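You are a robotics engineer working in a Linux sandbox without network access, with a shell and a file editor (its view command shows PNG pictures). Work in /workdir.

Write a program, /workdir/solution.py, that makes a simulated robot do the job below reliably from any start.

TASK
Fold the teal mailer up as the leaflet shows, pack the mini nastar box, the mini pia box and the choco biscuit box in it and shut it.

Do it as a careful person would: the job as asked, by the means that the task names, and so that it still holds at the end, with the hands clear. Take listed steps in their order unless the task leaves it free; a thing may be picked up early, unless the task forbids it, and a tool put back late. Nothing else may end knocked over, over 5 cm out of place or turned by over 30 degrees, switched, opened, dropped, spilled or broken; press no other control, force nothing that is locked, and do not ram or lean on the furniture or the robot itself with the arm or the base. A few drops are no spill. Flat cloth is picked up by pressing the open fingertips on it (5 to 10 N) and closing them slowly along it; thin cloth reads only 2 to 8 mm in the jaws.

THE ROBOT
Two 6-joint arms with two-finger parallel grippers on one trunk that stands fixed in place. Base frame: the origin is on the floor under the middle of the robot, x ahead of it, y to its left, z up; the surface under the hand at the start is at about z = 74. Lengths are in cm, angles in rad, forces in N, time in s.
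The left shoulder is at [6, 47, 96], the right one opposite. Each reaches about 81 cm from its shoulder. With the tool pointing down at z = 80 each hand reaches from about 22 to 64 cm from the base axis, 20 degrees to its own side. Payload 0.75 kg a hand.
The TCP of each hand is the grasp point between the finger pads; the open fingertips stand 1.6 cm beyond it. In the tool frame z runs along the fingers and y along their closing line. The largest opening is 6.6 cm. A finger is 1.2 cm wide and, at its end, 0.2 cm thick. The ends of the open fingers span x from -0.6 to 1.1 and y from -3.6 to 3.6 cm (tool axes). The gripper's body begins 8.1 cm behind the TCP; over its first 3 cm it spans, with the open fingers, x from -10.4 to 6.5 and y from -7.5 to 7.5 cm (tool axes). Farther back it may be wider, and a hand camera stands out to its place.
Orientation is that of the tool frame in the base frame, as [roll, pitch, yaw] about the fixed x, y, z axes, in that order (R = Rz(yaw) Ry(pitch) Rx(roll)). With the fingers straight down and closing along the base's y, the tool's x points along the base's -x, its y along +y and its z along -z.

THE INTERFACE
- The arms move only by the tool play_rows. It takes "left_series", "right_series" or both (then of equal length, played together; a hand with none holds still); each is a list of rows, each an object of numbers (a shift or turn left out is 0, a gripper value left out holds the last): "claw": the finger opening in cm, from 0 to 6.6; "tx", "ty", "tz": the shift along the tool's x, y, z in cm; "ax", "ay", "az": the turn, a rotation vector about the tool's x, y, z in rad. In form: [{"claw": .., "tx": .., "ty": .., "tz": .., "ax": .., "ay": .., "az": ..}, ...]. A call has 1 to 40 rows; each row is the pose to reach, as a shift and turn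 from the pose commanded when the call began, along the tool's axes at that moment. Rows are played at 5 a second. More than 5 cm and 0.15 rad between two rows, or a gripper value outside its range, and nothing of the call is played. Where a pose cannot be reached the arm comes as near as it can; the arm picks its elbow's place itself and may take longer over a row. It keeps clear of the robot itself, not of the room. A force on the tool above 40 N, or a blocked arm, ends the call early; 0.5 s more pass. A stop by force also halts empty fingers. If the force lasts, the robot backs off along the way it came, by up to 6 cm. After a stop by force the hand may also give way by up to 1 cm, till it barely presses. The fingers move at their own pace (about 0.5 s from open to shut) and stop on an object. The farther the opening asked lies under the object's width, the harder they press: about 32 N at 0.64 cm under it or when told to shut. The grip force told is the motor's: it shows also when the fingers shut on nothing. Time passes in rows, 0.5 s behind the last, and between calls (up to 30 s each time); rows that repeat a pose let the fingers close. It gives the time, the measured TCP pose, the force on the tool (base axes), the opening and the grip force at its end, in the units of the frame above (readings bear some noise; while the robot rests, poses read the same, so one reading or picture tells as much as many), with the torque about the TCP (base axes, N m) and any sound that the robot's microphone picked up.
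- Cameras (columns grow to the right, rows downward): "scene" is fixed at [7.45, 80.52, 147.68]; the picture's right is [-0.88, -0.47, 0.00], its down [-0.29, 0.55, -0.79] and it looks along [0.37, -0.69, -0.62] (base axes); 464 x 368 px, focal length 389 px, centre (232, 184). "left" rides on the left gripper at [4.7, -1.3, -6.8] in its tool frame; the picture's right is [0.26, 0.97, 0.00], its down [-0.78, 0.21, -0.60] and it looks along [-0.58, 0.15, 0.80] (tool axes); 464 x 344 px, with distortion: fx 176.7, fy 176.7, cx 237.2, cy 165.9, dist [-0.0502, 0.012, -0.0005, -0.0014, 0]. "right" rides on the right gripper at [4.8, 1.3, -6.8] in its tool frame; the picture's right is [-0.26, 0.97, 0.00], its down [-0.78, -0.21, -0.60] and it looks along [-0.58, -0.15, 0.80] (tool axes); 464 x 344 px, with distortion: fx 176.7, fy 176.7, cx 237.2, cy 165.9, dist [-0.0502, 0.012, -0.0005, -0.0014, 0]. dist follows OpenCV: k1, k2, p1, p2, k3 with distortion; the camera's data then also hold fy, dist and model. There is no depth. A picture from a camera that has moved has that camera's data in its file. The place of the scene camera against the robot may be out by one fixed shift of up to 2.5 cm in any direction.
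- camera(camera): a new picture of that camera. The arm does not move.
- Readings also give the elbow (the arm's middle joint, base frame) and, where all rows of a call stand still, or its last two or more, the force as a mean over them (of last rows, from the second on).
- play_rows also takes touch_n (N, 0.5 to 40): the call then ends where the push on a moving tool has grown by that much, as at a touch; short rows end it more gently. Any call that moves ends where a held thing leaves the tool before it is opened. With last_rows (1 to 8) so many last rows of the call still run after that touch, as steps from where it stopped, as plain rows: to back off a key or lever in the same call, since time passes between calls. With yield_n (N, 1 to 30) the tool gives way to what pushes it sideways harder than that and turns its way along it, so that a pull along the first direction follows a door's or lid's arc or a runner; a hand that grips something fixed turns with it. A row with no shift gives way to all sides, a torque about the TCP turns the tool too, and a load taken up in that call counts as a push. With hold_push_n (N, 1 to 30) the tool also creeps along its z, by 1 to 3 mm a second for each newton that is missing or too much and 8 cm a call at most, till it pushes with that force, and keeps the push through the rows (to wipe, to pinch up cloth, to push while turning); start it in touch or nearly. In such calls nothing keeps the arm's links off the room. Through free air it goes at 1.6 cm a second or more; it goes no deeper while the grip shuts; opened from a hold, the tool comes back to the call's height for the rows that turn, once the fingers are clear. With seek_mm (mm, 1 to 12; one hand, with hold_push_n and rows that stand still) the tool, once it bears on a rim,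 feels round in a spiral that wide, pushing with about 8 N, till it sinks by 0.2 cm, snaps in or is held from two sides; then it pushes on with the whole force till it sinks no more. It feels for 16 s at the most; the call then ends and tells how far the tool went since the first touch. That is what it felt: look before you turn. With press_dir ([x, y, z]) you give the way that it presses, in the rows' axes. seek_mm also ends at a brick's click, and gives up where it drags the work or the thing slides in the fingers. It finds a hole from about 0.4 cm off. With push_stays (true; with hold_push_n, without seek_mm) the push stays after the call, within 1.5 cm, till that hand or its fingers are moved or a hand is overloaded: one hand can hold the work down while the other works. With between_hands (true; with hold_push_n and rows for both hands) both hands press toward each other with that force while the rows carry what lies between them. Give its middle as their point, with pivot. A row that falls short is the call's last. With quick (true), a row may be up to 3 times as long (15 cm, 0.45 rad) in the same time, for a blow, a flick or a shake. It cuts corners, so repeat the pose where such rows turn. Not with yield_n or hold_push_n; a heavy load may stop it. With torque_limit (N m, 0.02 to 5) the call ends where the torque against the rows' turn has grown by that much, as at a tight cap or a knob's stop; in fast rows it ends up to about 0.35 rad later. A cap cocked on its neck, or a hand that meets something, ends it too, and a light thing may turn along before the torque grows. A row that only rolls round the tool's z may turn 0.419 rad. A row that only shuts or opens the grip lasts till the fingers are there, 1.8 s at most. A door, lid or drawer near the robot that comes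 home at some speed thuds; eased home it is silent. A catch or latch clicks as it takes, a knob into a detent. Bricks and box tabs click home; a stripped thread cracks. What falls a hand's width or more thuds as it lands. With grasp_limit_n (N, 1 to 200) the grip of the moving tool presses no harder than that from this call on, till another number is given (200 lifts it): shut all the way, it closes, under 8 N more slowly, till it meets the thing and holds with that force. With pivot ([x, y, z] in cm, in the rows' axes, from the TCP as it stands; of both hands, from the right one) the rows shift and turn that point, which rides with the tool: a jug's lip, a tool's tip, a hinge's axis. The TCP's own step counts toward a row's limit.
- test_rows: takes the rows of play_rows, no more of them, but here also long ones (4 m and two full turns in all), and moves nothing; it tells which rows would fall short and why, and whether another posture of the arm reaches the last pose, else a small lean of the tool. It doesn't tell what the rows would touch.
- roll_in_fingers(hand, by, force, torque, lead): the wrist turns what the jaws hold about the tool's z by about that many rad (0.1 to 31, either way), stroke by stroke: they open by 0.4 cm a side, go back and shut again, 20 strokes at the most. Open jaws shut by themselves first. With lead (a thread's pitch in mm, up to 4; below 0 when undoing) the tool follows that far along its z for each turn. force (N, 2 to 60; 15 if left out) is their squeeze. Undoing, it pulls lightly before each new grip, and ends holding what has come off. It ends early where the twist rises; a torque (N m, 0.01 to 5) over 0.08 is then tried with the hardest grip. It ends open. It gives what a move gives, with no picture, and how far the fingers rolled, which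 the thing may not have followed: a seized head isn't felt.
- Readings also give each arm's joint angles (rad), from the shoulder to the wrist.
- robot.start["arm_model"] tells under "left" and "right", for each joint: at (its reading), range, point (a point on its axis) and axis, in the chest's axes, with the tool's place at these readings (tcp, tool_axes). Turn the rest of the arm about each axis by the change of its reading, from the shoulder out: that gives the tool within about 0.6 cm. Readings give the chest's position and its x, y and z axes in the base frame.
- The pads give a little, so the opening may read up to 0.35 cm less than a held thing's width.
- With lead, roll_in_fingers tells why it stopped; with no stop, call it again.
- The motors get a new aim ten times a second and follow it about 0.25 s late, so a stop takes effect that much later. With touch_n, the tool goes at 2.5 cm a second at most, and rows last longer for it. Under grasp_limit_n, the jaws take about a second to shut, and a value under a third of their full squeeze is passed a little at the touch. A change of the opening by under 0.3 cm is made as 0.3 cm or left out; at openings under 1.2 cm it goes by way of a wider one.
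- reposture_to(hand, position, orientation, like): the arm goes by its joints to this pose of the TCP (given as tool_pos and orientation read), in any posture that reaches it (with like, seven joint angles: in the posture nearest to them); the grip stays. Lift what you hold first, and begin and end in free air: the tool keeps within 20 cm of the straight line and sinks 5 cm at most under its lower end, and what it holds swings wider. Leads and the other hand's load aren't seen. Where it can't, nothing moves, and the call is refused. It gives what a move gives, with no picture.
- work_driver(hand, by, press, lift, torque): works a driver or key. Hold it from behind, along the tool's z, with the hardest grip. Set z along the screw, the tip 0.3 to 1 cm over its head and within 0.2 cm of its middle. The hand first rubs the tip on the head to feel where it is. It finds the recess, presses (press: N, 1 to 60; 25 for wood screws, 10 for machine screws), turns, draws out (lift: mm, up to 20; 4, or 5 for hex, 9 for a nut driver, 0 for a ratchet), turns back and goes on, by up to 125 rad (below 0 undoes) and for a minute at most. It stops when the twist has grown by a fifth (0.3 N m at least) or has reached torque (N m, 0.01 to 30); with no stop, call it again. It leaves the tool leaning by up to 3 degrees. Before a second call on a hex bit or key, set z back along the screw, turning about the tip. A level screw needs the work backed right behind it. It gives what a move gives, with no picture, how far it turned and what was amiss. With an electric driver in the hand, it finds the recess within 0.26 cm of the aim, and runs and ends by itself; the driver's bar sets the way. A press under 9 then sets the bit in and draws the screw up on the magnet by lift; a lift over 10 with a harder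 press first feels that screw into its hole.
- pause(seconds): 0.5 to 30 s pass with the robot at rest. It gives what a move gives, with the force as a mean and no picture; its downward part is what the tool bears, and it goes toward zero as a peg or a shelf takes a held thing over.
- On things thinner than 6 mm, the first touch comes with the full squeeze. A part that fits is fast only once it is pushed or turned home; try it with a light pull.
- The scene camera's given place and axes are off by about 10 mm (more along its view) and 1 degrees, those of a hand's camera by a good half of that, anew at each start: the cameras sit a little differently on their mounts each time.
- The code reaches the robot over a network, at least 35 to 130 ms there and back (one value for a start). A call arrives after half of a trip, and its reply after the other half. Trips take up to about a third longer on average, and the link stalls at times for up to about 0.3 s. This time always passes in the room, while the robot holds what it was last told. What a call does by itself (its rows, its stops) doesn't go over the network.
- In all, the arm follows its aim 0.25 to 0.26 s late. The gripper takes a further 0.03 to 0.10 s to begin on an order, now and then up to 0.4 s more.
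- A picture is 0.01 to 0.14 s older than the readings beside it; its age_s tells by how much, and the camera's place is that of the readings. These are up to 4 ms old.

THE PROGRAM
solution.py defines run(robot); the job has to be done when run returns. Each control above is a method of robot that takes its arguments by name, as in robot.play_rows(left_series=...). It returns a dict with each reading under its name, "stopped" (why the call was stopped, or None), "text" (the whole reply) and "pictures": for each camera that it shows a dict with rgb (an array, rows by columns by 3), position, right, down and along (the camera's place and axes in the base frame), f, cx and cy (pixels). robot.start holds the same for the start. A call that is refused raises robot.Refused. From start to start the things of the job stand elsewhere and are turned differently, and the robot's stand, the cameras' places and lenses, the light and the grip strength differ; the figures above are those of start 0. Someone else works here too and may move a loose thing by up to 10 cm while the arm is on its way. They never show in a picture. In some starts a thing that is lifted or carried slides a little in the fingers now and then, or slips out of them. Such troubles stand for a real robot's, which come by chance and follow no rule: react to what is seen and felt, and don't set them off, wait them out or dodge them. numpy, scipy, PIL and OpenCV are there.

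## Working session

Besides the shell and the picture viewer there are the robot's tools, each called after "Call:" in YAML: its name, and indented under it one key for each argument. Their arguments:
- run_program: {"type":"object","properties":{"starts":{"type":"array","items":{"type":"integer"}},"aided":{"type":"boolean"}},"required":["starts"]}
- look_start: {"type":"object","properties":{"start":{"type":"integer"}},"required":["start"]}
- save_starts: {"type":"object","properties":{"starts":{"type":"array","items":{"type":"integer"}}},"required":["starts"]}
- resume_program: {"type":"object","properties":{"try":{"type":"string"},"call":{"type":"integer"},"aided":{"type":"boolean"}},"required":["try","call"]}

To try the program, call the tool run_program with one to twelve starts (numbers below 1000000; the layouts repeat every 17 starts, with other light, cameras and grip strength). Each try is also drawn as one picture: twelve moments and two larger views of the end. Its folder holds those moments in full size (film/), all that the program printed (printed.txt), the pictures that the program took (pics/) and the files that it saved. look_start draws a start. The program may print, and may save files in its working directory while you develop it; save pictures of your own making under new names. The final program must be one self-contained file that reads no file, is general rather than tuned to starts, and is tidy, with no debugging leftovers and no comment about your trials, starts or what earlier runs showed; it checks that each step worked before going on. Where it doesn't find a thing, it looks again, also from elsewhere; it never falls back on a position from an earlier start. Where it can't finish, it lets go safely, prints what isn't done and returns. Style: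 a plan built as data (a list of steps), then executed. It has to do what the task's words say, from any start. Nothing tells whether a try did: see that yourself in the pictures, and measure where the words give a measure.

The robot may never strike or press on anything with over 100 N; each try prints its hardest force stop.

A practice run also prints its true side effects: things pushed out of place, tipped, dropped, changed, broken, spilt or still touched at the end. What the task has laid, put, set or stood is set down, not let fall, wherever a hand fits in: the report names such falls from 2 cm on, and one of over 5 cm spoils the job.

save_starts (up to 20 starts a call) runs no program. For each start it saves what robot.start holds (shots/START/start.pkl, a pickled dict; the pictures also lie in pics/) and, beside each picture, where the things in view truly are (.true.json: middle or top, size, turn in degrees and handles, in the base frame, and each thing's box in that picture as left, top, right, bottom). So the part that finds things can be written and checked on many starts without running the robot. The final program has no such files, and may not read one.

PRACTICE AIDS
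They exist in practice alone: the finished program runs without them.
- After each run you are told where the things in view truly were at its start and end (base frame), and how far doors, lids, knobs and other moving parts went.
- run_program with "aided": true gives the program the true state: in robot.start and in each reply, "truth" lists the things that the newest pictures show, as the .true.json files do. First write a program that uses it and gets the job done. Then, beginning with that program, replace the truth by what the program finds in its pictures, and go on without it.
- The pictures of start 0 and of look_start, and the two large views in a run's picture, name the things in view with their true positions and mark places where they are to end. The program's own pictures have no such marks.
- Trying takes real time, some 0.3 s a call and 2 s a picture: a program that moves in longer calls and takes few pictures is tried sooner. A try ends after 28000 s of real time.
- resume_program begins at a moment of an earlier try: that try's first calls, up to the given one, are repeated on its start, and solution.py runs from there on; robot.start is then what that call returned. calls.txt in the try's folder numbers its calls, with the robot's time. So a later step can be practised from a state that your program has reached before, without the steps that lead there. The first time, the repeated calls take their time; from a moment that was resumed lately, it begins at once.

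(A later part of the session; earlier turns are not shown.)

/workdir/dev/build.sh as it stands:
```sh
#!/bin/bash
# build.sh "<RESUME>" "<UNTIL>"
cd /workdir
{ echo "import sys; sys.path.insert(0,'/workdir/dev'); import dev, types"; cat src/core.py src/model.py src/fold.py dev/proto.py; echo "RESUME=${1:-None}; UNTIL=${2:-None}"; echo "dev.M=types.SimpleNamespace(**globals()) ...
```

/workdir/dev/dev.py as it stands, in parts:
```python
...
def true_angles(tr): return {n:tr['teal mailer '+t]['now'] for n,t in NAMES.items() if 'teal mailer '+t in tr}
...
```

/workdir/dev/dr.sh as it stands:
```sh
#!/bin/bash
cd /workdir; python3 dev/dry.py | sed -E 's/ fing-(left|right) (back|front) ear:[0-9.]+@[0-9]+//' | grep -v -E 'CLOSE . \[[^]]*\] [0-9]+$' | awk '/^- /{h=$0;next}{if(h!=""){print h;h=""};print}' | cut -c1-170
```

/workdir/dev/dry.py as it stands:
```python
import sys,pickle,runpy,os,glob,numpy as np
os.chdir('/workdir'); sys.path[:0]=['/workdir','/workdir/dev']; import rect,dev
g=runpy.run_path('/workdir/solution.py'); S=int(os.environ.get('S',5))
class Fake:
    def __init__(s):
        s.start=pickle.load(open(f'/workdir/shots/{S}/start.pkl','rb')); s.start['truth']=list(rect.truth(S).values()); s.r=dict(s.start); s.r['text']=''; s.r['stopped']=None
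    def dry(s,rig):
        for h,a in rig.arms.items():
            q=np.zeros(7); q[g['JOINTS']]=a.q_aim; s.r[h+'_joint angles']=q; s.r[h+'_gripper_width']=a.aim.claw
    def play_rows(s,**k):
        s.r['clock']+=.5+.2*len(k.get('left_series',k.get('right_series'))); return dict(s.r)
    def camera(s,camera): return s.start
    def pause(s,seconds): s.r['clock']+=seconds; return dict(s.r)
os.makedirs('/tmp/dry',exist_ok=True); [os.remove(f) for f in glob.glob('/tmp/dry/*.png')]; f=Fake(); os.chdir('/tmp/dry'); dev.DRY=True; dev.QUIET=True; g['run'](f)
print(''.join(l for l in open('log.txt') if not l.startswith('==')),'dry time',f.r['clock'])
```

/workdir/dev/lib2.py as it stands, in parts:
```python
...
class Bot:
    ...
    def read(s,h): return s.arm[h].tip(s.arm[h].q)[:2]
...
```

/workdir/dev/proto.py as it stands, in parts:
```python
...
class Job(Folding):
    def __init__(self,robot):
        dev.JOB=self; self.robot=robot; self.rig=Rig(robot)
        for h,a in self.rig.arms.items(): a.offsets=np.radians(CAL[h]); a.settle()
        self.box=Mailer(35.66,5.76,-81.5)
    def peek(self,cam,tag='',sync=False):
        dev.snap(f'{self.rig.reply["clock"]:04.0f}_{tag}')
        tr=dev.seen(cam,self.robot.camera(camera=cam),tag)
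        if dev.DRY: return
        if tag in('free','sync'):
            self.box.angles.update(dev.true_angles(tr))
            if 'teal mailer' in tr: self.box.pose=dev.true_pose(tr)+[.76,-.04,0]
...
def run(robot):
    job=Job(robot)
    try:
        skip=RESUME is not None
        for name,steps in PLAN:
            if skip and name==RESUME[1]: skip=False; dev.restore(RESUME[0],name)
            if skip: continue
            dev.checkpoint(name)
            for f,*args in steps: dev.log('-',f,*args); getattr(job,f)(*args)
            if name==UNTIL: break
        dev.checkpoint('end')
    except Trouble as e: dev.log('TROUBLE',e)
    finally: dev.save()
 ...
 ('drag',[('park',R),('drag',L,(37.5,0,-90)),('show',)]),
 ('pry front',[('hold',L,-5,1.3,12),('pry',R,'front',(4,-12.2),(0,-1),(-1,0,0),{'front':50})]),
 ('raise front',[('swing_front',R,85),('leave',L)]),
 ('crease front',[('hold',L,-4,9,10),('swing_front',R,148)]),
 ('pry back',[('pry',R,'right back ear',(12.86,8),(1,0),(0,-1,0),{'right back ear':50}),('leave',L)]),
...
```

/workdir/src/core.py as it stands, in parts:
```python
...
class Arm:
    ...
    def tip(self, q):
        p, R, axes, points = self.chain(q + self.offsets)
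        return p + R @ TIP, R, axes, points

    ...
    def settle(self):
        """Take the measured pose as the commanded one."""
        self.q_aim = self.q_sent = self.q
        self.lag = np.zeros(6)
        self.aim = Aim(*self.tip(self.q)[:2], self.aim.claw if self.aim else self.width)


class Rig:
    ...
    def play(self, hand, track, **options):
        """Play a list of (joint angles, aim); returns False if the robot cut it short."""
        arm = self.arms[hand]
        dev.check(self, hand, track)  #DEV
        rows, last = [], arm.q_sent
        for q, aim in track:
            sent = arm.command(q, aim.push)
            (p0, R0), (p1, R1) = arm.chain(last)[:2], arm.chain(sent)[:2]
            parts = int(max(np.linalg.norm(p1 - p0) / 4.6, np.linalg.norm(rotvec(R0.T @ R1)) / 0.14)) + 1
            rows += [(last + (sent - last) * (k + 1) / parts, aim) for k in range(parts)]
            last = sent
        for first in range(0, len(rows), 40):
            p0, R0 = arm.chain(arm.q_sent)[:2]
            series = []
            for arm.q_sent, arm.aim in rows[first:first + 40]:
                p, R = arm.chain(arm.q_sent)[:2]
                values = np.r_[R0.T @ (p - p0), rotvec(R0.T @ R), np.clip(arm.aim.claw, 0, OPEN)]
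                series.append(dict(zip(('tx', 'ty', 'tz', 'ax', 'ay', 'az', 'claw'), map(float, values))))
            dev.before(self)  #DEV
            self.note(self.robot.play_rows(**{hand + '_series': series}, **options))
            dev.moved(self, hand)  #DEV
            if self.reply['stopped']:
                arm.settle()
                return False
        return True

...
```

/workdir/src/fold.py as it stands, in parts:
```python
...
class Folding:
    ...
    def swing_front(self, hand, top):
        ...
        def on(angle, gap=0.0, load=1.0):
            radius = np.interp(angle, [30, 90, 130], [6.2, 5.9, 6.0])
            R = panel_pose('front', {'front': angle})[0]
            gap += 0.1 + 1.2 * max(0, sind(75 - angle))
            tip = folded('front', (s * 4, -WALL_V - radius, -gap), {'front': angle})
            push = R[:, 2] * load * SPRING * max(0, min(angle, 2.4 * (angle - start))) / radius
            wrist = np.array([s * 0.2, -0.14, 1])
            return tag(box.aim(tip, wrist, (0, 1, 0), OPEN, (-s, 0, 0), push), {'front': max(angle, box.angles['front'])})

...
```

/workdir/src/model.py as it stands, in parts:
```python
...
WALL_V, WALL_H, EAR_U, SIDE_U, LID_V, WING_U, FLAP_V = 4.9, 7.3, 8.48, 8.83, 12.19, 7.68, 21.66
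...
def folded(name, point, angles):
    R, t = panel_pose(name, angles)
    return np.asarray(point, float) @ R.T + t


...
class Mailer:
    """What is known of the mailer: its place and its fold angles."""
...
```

```bash
cd /workdir; sed -n '/== pry front/,/== raise front/p;/hold left -4 9/,/swing_front/p;/== pry back/,/== raise back/p' runs/021_start5/log.txt | cut -c1-100; ls runs/021_start5/film runs/021_start5/pics | head -50
```

```text
== pry front at 60.9
- hold left -5 1.3 12
63 l [-5.0 1.3 9.6] e -0.14 0.16 -0.35 F 6 7 -2 w 6.61 
65 l [-5.0 1.3 1.6] e -0.01 0.24 0.01 F -1 -3 2 w 6.61 
68 l [-5.0 1.3 0.6] e 0.03 0.21 0.11 F -5 -4 29 w 6.61 
- pry right front (4, -12.2) (0, -1) (-1, 0, 0) {'front': 50}
77 r [4.0 -9.9 6.7] e 0.13 0.08 -0.23 F 8 -4 2 w 6.57 
78 r [4.0 -9.9 1.7] e -0.09 0.06 -0.11 F -1 1 3 w 6.57 
81 r [4.0 -8.8 0.6] e 0.20 0.40 -0.08 F 6 -11 4 w 6.61 
88 r [4.0 -8.8 0.6] e 0.54 0.44 -0.26 F 6 -11 2 w 1.4 
92 r [4.0 -6.4 6.2] e 0.95 1.48 -0.47 F 1 -1 -4 w 0.0 
  see r pried  [ 39.6   1.  -76.7] 
98 r [4.0 -6.4 6.2] e 0.79 1.64 -0.25 F -1 0 -4 w 6.59 
99 r [4.0 -8.9 7.2] e 0.14 0.22 -0.38 F -9 5 -3 w 6.59 
100 r [4.0 -8.9 10.2] e 0.18 0.13 -0.48 F 1 -1 -5 w 6.59 
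  see r free  [ 39.6   1.  -76.8] 
== raise front at 100.2
- hold left -4 9 10
120 l [-4.0 9.0 9.6] e 0.24 1.92 3.81 F -8 -6 0 w 6.61 
122 l [-4.0 9.0 1.6] e 0.51 2.21 3.70 F -7 -6 4 w 6.61 
125 l [-4.0 9.0 0.6] e -0.61 1.38 0.22 F -2 -1 3 w 6.61 
- swing_front right 148
== pry back at 141.5
- pry right right back ear (12.86, 8) (1, 0) (0, -1, 0) {'right back ear': 50}
145 r [10.6 8.0 6.7] e 0.07 -0.22 -0.36 F 7 -16 1 w 6.59 
147 r [10.6 8.0 1.7] e -0.07 -0.12 -0.16 F -1 1 4 w 6.59 
150 r [9.5 8.0 0.6] e -2.82 -1.66 -0.19 F 10 -17 3 w 6.61 
156 r [9.5 8.0 0.6] e -3.39 -1.78 -0.13 F 4 -6 2 w 0.0 
158 r [8.1 8.0 4.0] e -1.92 -1.52 -0.98 F 8 -15 0 w 0.0 
  see r pried  [ 38.7   7.  -85.2] 
164 r [8.1 8.0 4.0] e -1.95 -1.48 -0.80 F 6 -10 1 w 6.61 
165 r [10.6 8.0 5.0] e 0.20 -0.11 -0.79 F -8 19 -3 w 6.61 
166 r [10.6 8.0 8.0] e 0.26 -0.35 -0.90 F 0 -0 -5 w 6.61 
  see r free  [ 38.7   7.  -85.2] 
- leave left
169 l [0.8 8.7 5.6] e -0.05 2.45 4.12 F 4 6 -4 w 6.61 
== raise back at 169.0
runs/021_start5/film:
00_0s.png
01_11s.png
02_32s.png
03_47s.png
04_59s.png
05_68s.png
06_96s.png
07_111s.png
08_125s.png
09_145s.png
10_177s.png
11_190s.png

runs/021_start5/pics:
000_left.json
000_left.png
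000_right.json
000_right.png
000_scene.json
000_scene.png
007_right.json
007_right.png
015_right.json
015_right.png
022_right.json
022_right.png
030_right.json
030_right.png
040_left.json
040_left.png
041_scene.json
041_scene.png
055_right.json
055_right.png
059_right.json
059_right.png
063_right.json
063_right.png
067_right.json
067_right.png
070_right.json
070_right.png
079_right.json
079_right.png
083_right.json
083_right.png
086_right.json
086_right.png
095_right.json
```

```bash
cd /workdir; python3 - <<'EOF'
c=open('src/core.py').read()
c=c.replace('''            if self.reply['stopped']:
                arm.settle()
                return False''','''            if self.reply['stopped']:
                for each in self.arms.values():
                    each.settle()
                return False''')
open('src/core.py','w').write(c)
f=open('src/fold.py').read()
f=f.replace("tip = folded('front', (s * 4, -WALL_V - radius, -gap), {'front': angle})\n","tip = folded('front', (s * 4.5, -WALL_V - radius, -gap), {'front': angle})\n            tip[2] = max(tip[2], 0.5)\n")
open('src/fold.py','w').write(f)
p=open('dev/proto.py').read()
p=p.replace("('hold',L,-5,1.3,12),('pry',R,'front',(4,-12.2)","('hold',L,-2.5,1.3,14),('pry',R,'front',(-1,-12.2)").replace("('hold',L,-4,9,10)","('hold',L,-3,8.3,5)")
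p=p.replace("dev.log('-',f,*args); getattr(job,f)(*args)","dev.log('-',f,*args); getattr(job,f)(*args)\n            if job.failed and not dev.DRY: break")
p=p.replace("        self.box=Mailer(35.66,5.76,-81.5)","        self.box=Mailer(35.66,5.76,-81.5); self.failed=False")
p=p.replace("            self.box.angles.update(dev.true_angles(tr))","            ta=dev.true_angles(tr); self.failed|=any(abs(v-self.box.angles[k])>22 for k,v in ta.items()); self.box.angles.update(ta)")
open('dev/proto.py','w').write(p)
EOF
dev/build.sh None "'crease back'"; dev/dr.sh | tail -n +9; grep -n "60.9\| 61" runs/021_start5/calls.txt | head -3; head -3 runs/021_start5/calls.txt | cut -c1-150;  dev/build.sh "('021_start5','pry front')" "'crease back'"
```

```text
    [61.8, -10.9, 74.8] -160.0
- pry right front (-1, -12.2) (0, -1) (-1, 0, 0) {'front': 50}
   CLOSE r [-1.  -8.8  0.6] 11 hands:0.6@10
   CLOSE r [-1.  -8.8  0.6] 4 hands:0.6@0
   CLOSE r [-1.  -6.4  6.2] 21 hands:0.7@0
   CLOSE r [-1.  -6.4  6.2] 2 hands:-0.4@0
   CLOSE r [-1.  -8.9  7.2] 4 hands:0.5@0
- swing_back right 148
   CLOSE r [ 8.3 -0.5  2.4] 9 other-left wing:0.6@2
   CLOSE r [7.6 4.9 6.1] 15 other-left wing:0.6@4
- show
 dry time 224.80000000000004
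30:30 60.9 s play_rows
31:31 61.0 s camera
32:32 61.1 s camera
1 4.6 s play_rows
2 6.2 s play_rows
3 7.2 s play_rows
```

```bash
cd /workdir && ls && ls src dev runs && wc -l src/*.py dev/*.py && cat src/core.py src/model.py
```

```text
dev
geo.py
leaf.png
m.png
pics
r.png
rect.py
runs
shots
solution.py
src
start0
dev:
__pycache__
a1.py
a2.py
a3.py
a4.py
a5.py
a6.py
a7.py
build.sh
dev.py
dr.sh
dry.py
e1.py
e2.py
e3.py
e4.py
e5.py
e6.py
e7.py
ev.sh
lg.sh
lib0.py
lib1.py
lib2.py
mont.py
opt.py
proto.py
shape.py
vis0.py

runs:
002_start5
003_start5
004_start5
005_start5
006_start5
007_start5
008_start5
009_start5
010_start5
011_start5
012_start5
013_start5
014_start5
015_start5
016_start5
017_start5
018_start5
019_start5
020_start5
021_start5

src:
core.py
fold.py
model.py
  213 src/core.py
  215 src/fold.py
  101 src/model.py
   20 dev/a1.py
   40 dev/a2.py
   19 dev/a3.py
   15 dev/a4.py
   39 dev/a5.py
   17 dev/a6.py
   18 dev/a7.py
   95 dev/dev.py
   15 dev/dry.py
   15 dev/e1.py
   23 dev/e2.py
   11 dev/e3.py
   31 dev/e4.py
   27 dev/e5.py
   32 dev/e6.py
   17 dev/e7.py
   65 dev/lib0.py
  113 dev/lib1.py
  130 dev/lib2.py
    9 dev/mont.py
   28 dev/opt.py
   69 dev/proto.py
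   60 dev/shape.py
   64 dev/vis0.py
 1501 total
import numpy as np
import cv2
from scipy.ndimage import map_coordinates
from scipy.optimize import least_squares
from scipy.spatial.transform import Rotation

HANDS = ('left', 'right')
SIDE = {'left': -1, 'right': 1}
OTHER = {'left': 'right', 'right': 'left'}
UP = np.array([0, 0, 1.0])
OPEN = 6.6
TIP = np.array([0.42, 0, 1.72])                      # middle of the fingertips, tool frame
JOINTS = [0, 1, 3, 4, 5, 6]
STIFFNESS = np.array([75, 250, 227, 78, 100, 10.4])  # N m / rad
LAG = np.array([4.5, 11, 8, 3, 3.5, 7]) * 1e-3       # rad by which friction holds a joint back


class Trouble(Exception):
    """A step did not work out."""


def sind(a):
    return np.sin(np.radians(a))


def cosd(a):
    return np.cos(np.radians(a))


def unit(v):
    v = np.asarray(v, float)
    return v / np.linalg.norm(v)


def rot(v):
    return cv2.Rodrigues(np.asarray(v, float))[0]


def rotvec(R):
    return Rotation.from_matrix(R).as_rotvec()


def wrap(a, period=360):
    return (a + period / 2) % period - period / 2


def span(a, b, step):
    """Values from a (left out) to b in even steps."""
    return np.linspace(a, b, int(np.ceil(abs(b - a) / step)) + 1)[1:]


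class Aim:
    """Where the middle of the fingertips is to be, how the tool lies, its opening and the force it exerts."""

    def __init__(self, p, R, claw, push=(0, 0, 0)):
        self.p, self.R, self.claw, self.push = np.array(p, float), R, claw, np.array(push, float)

    def but(self, shift=0.0, back=0.0, claw=None, push=None):
        return Aim(self.p + shift - back * self.R[:, 2], self.R, self.claw if claw is None else claw,
                   self.push if push is None else push)

    def towards(self, other, f):
        return Aim(self.p + f * (other.p - self.p), self.R @ rot(f * rotvec(self.R.T @ other.R)),
                   self.claw + f * (other.claw - self.claw), self.push + f * (other.push - self.push))


class Arm:
    """Kinematics of one arm, with the offsets between its read and its true joint angles."""

    def __init__(self, model, chest):
        self.at = np.array(model['at'])[JOINTS]
        self.low, self.high = np.array(model['range'])[JOINTS].T + [[0.03], [-0.03]]
        self.points = np.array(model['point'])[JOINTS] + chest
        self.axes = [unit(model['axis'][j]) for j in JOINTS]
        self.tcp = np.array(model['tcp']) + chest
        self.tool = Rotation.from_matrix(np.array(model['tool_axes']).T).as_matrix()
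        self.offsets = np.zeros(6)
        self.lag = np.zeros(6)
        self.q = self.q_aim = self.q_sent = self.aim = self.width = None

    def chain(self, q):
        R, t, axes, points = np.eye(3), np.zeros(3), [], []
        for axis, point, angle in zip(self.axes, self.points, q - self.at):
            axes.append(R @ axis)
            points.append(R @ point + t)
            turn = rot(axis * angle)
            t, R = t + R @ (point - turn @ point), R @ turn
        return R @ self.tcp + t, R @ self.tool, np.array(axes), np.array(points)

    def tip(self, q):
        p, R, axes, points = self.chain(q + self.offsets)
        return p + R @ TIP, R, axes, points

    def solve(self, aim, q):
        """Joint angles near q that reach the aim, or None."""
        for _ in range(60):
            p, R, axes, points = self.tip(q)
            error = np.r_[aim.p - p, 20 * rotvec(aim.R @ R.T)]
            if np.abs(error).max() < 0.004:
                return q
            J = np.vstack([np.cross(axes, p - points).T, 20 * axes.T])
            step = np.linalg.solve(J.T @ J + 0.05 * np.eye(6), J.T @ error)
            q = np.clip(q + step / max(1, np.abs(step).max() / 0.3), self.low, self.high)
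        return None

    def posture(self, aim):
        """Joint angles for the aim with the elbow up and the wrist bent down, or None."""
        x, y, _ = aim.p - 21.7 * aim.R[:, 2] - self.points[1]
        for roll in (0, -1.6, 1.6, -2.8, 2.8):
            q = self.solve(aim, np.array([np.arctan2(y, x) * self.axes[0][2], 0.4, 1.3, 0, 1.2, roll]))
            if q is not None and q[4] > 0.15 and q[2] > 0.3 and abs(q[3]) < 2.75:
                return q
        return None

    def command(self, q, push):
        """Joint angles to send so that the soft joints come to q and exert the push."""
        self.lag = np.clip(self.lag + 3 * (q - self.q_aim), -LAG, LAG)
        self.q_aim = q
        p, _, axes, points = self.tip(q)
        return q + self.lag + np.cross(axes, p - points) @ push / 100 / STIFFNESS

    def settle(self):
        """Take the measured pose as the commanded one."""
        self.q_aim = self.q_sent = self.q
        self.lag = np.zeros(6)
        self.aim = Aim(*self.tip(self.q)[:2], self.aim.claw if self.aim else self.width)


class Rig:
    """Moves the two arms."""

    def __init__(self, robot):
        self.robot = robot
        start = robot.start
        start = dev.start(robot)  #DEV
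        self.arms = {h: Arm(start['arm_model'][h], start['chest position']) for h in HANDS}
        self.note(start)
        for arm in self.arms.values():
            arm.settle()

    def note(self, reply):
        self.reply = reply
        for hand, arm in self.arms.items():
            arm.q = np.array(reply[hand + '_joint angles'])[JOINTS]
            arm.width = reply[hand + '_gripper_width']

    def play(self, hand, track, **options):
        """Play a list of (joint angles, aim); returns False if the robot cut it short."""
        arm = self.arms[hand]
        dev.check(self, hand, track)  #DEV
        rows, last = [], arm.q_sent
        for q, aim in track:
            sent = arm.command(q, aim.push)
            (p0, R0), (p1, R1) = arm.chain(last)[:2], arm.chain(sent)[:2]
            parts = int(max(np.linalg.norm(p1 - p0) / 4.6, np.linalg.norm(rotvec(R0.T @ R1)) / 0.14)) + 1
            rows += [(last + (sent - last) * (k + 1) / parts, aim) for k in range(parts)]
            last = sent
        for first in range(0, len(rows), 40):
            p0, R0 = arm.chain(arm.q_sent)[:2]
            series = []
            for arm.q_sent, arm.aim in rows[first:first + 40]:
                p, R = arm.chain(arm.q_sent)[:2]
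                values = np.r_[R0.T @ (p - p0), rotvec(R0.T @ R), np.clip(arm.aim.claw, 0, OPEN)]
                series.append(dict(zip(('tx', 'ty', 'tz', 'ax', 'ay', 'az', 'claw'), map(float, values))))
            dev.before(self)  #DEV
            self.note(self.robot.play_rows(**{hand + '_series': series}, **options))
            dev.moved(self, hand)  #DEV
            if self.reply['stopped']:
                for each in self.arms.values():
                    each.settle()
                return False
        return True

    def go(self, hand, *aims, step=1.0, rest=1, **options):
        """Move the fingertips along straight lines through the aims, step cm a row."""
        arm = self.arms[hand]
        track, q, last = [], arm.q_aim, arm.aim
        for aim in aims:
            rows = max(1, np.linalg.norm(aim.p - last.p) / step, np.linalg.norm(aim.push - last.push) / 3,
                       np.linalg.norm(rotvec(last.R.T @ aim.R)) / 0.11)
            for f in span(0, 1, 1 / rows + 1e-9):
                between = last.towards(aim, f)
                between.angles = getattr(aim, 'angles', None)  #DEV
                q = arm.solve(between, q)
                if q is None:
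                    raise Trouble(f'the {hand} hand cannot reach {between.p.round()}')
                track.append((q, between))
            last = aim
        return self.play(hand, track + track[-1:] * rest, **options)

    def swing(self, hand, aim):
        """Move through free air by the joints."""
        arm = self.arms[hand]
        goal = arm.posture(aim)
        if goal is None:
            raise Trouble(f'the {hand} hand cannot reach {aim.p.round()}')
        rows = max(np.abs(goal - arm.q_aim).max() / 0.12, np.linalg.norm(aim.p - arm.aim.p) / 3.5, 1)
        return self.play(hand, [(arm.q_aim + f * (goal - arm.q_aim), aim) for f in span(0, 1, 1 / rows)])

    def trim(self, hand, tolerance=0.15):
        """Shift the command until the soft arm has truly come to its aim."""
        arm = self.arms[hand]
        goal = arm.aim.p
        for _ in range(3):
            error = goal - arm.tip(arm.q)[0]
            if np.linalg.norm(error) < tolerance or not self.go(hand, arm.aim.but(np.clip(0.8 * error, -1, 1))):
                break

    def grip(self, hand, claw, limit=200, rest=3):
        return self.go(hand, self.arms[hand].aim.but(claw=claw), rest=rest, grasp_limit_n=limit)

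    def wait(self, seconds):
        self.note(self.robot.pause(seconds=seconds))


# The mailer. Its frame: u along the long side, v toward the lid, w up; fold angles in degrees.
TABLE = 74.0
CARD = 0.3
WALL_V, WALL_H, EAR_U, SIDE_U, LID_V, WING_U, FLAP_V = 4.9, 7.3, 8.48, 8.83, 12.19, 7.68, 21.66
TOP_U, INNER_U, END_U, WING_TIP = 16.12, 16.8, 23.92, (14.0, 17.6)


def mirrored(half):
    return half + [(-u, v) for u, v in half[::-1]]


def panel_table():
    """name: (parent, point on the hinge, hinge axis, outline in the flat blank)"""
    table = {
        'base': (None, None, None, mirrored([(SIDE_U, -4.9), (SIDE_U, 4.9)])),
        'front': ('base', (0, -WALL_V), (-1, 0, 0), mirrored([(8.45, -4.9), (8.45, -12.2)])),
        'back': ('base', (0, WALL_V), (1, 0, 0), mirrored([(8.45, 4.9), (8.45, LID_V)])),
        'lid': ('back', (0, LID_V), (1, 0, 0), mirrored([(7.7, LID_V), (7.7, FLAP_V)])),
        'flap': ('lid', (0, FLAP_V), (1, 0, 0),
                 mirrored([(7.2, FLAP_V), (7.2, 26.3), (6.95, 27.3), (6.2, 28.08), (5.2, 28.35)])),
    }
    ear = [(8.45, 5.2), (12.5, 5.2), (12.86, 5.6), (12.86, 10.45), (10.3, 11.9), (8.45, 12.0)]
    wing = [(7.7, 12.45), (9.3, 12.8), (10.7, 13.5), (12.3, 14.7), (14.0, 16.5), (14.0, 18.7), (7.7, 21.03)]
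    for hand, s in SIDE.items():
        for name, parent, u, outline in (
                ('front ear', 'front', EAR_U, [(u, -v) for u, v in ear]),
                ('back ear', 'back', EAR_U, ear),
                ('wing', 'lid', WING_U, wing),
                ('outer', 'base', SIDE_U, [(SIDE_U, -5), (TOP_U, -5), (TOP_U, 5), (SIDE_U, 5)]),
                ('top', hand + ' outer', TOP_U, [(TOP_U, -4.62), (INNER_U, -4.62), (INNER_U, 4.62), (TOP_U, 4.62)]),
                ('inner', hand + ' top', INNER_U, [(INNER_U, -4.62), (END_U, -4.33), (END_U, 4.33), (INNER_U, 4.62)])):
            table[f'{hand} {name}'] = (parent, (s * u, 0), (0, -s, 0), [(s * a, b) for a, b in outline])
    return table


PANELS = panel_table()


def panel_pose(name, angles):
    """Rotation and shift that take a panel from the flat blank to its folded place."""
    parent, point, axis, _ = PANELS[name]
    if parent is None:
        return np.eye(3), np.zeros(3)
    R, t = panel_pose(parent, angles)
    turn, point = rot(np.radians(angles.get(name, 0)) * np.array(axis)), np.array([*point, CARD / 2])
    return R @ turn, t + R @ (point - turn @ point)


def folded(name, point, angles):
    R, t = panel_pose(name, angles)
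    return np.asarray(point, float) @ R.T + t


def heading(azimuth, elevation):
    return np.array([cosd(elevation) * cosd(azimuth), cosd(elevation) * sind(azimuth), sind(elevation)])


class Mailer:
    """What is known of the mailer: its place and its fold angles."""

    def __init__(self, x, y, yaw):
        self.pose = np.array([x, y, yaw], float)
        self.angles = {name: 0.0 for name in PANELS if name != 'base'}

    @property
    def R(self):
        return rot(UP * np.radians(self.pose[2]))

    def world(self, point):
        return np.asarray(point, float) @ self.R.T + [*self.pose[:2], TABLE]

    def local(self, point):
        return (np.asarray(point, float) - [*self.pose[:2], TABLE]) @ self.R

    def aim(self, tip, wrist, across, claw, lens, push=(0, 0, 0), centred=False):
        """An aim given in the mailer's frame.

        One fingertip (or with centred, the middle of both) is at tip, the wrist lies in the direction wrist,
        the other finger in the direction across, and the hand's camera is on the side lens."""
        z = -unit(wrist)
        y = unit(np.asarray(across, float) - z * (z @ across))
        middle = np.asarray(tip, float) + (0 if centred else claw / 2 * y)
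        y = y * np.sign(np.cross(y, z) @ lens)
        return Aim(self.world(middle), self.R @ np.column_stack([np.cross(y, z), y, z]), claw, self.R @ push)

    def side_aim(self, hand, tip, azimuth, elevation, roll, claw, push=(0, 0, 0), centred=False):
        """An aim for a hand that comes from its own end of the mailer.

        The wrist lies at the elevation, swung toward the lid by the azimuth. Without roll the other finger is
        above the one at tip and the camera faces the front; roll turns the other finger toward the lid."""
        flip = np.array([SIDE[hand], 1, 1])
        above, beside = heading(azimuth + 180, 90 - elevation), heading(azimuth + 90, 0)
        return self.aim(tip, flip * heading(azimuth, elevation), flip * (above * cosd(roll) + beside * sind(roll)),
                        claw, flip * (above * sind(roll) - beside * cosd(roll)), push, centred)


def lookup(table, key):
    """Interpolate in a table of key: values."""
    return [np.interp(key, list(table), column) for column in zip(*table.values())]
```

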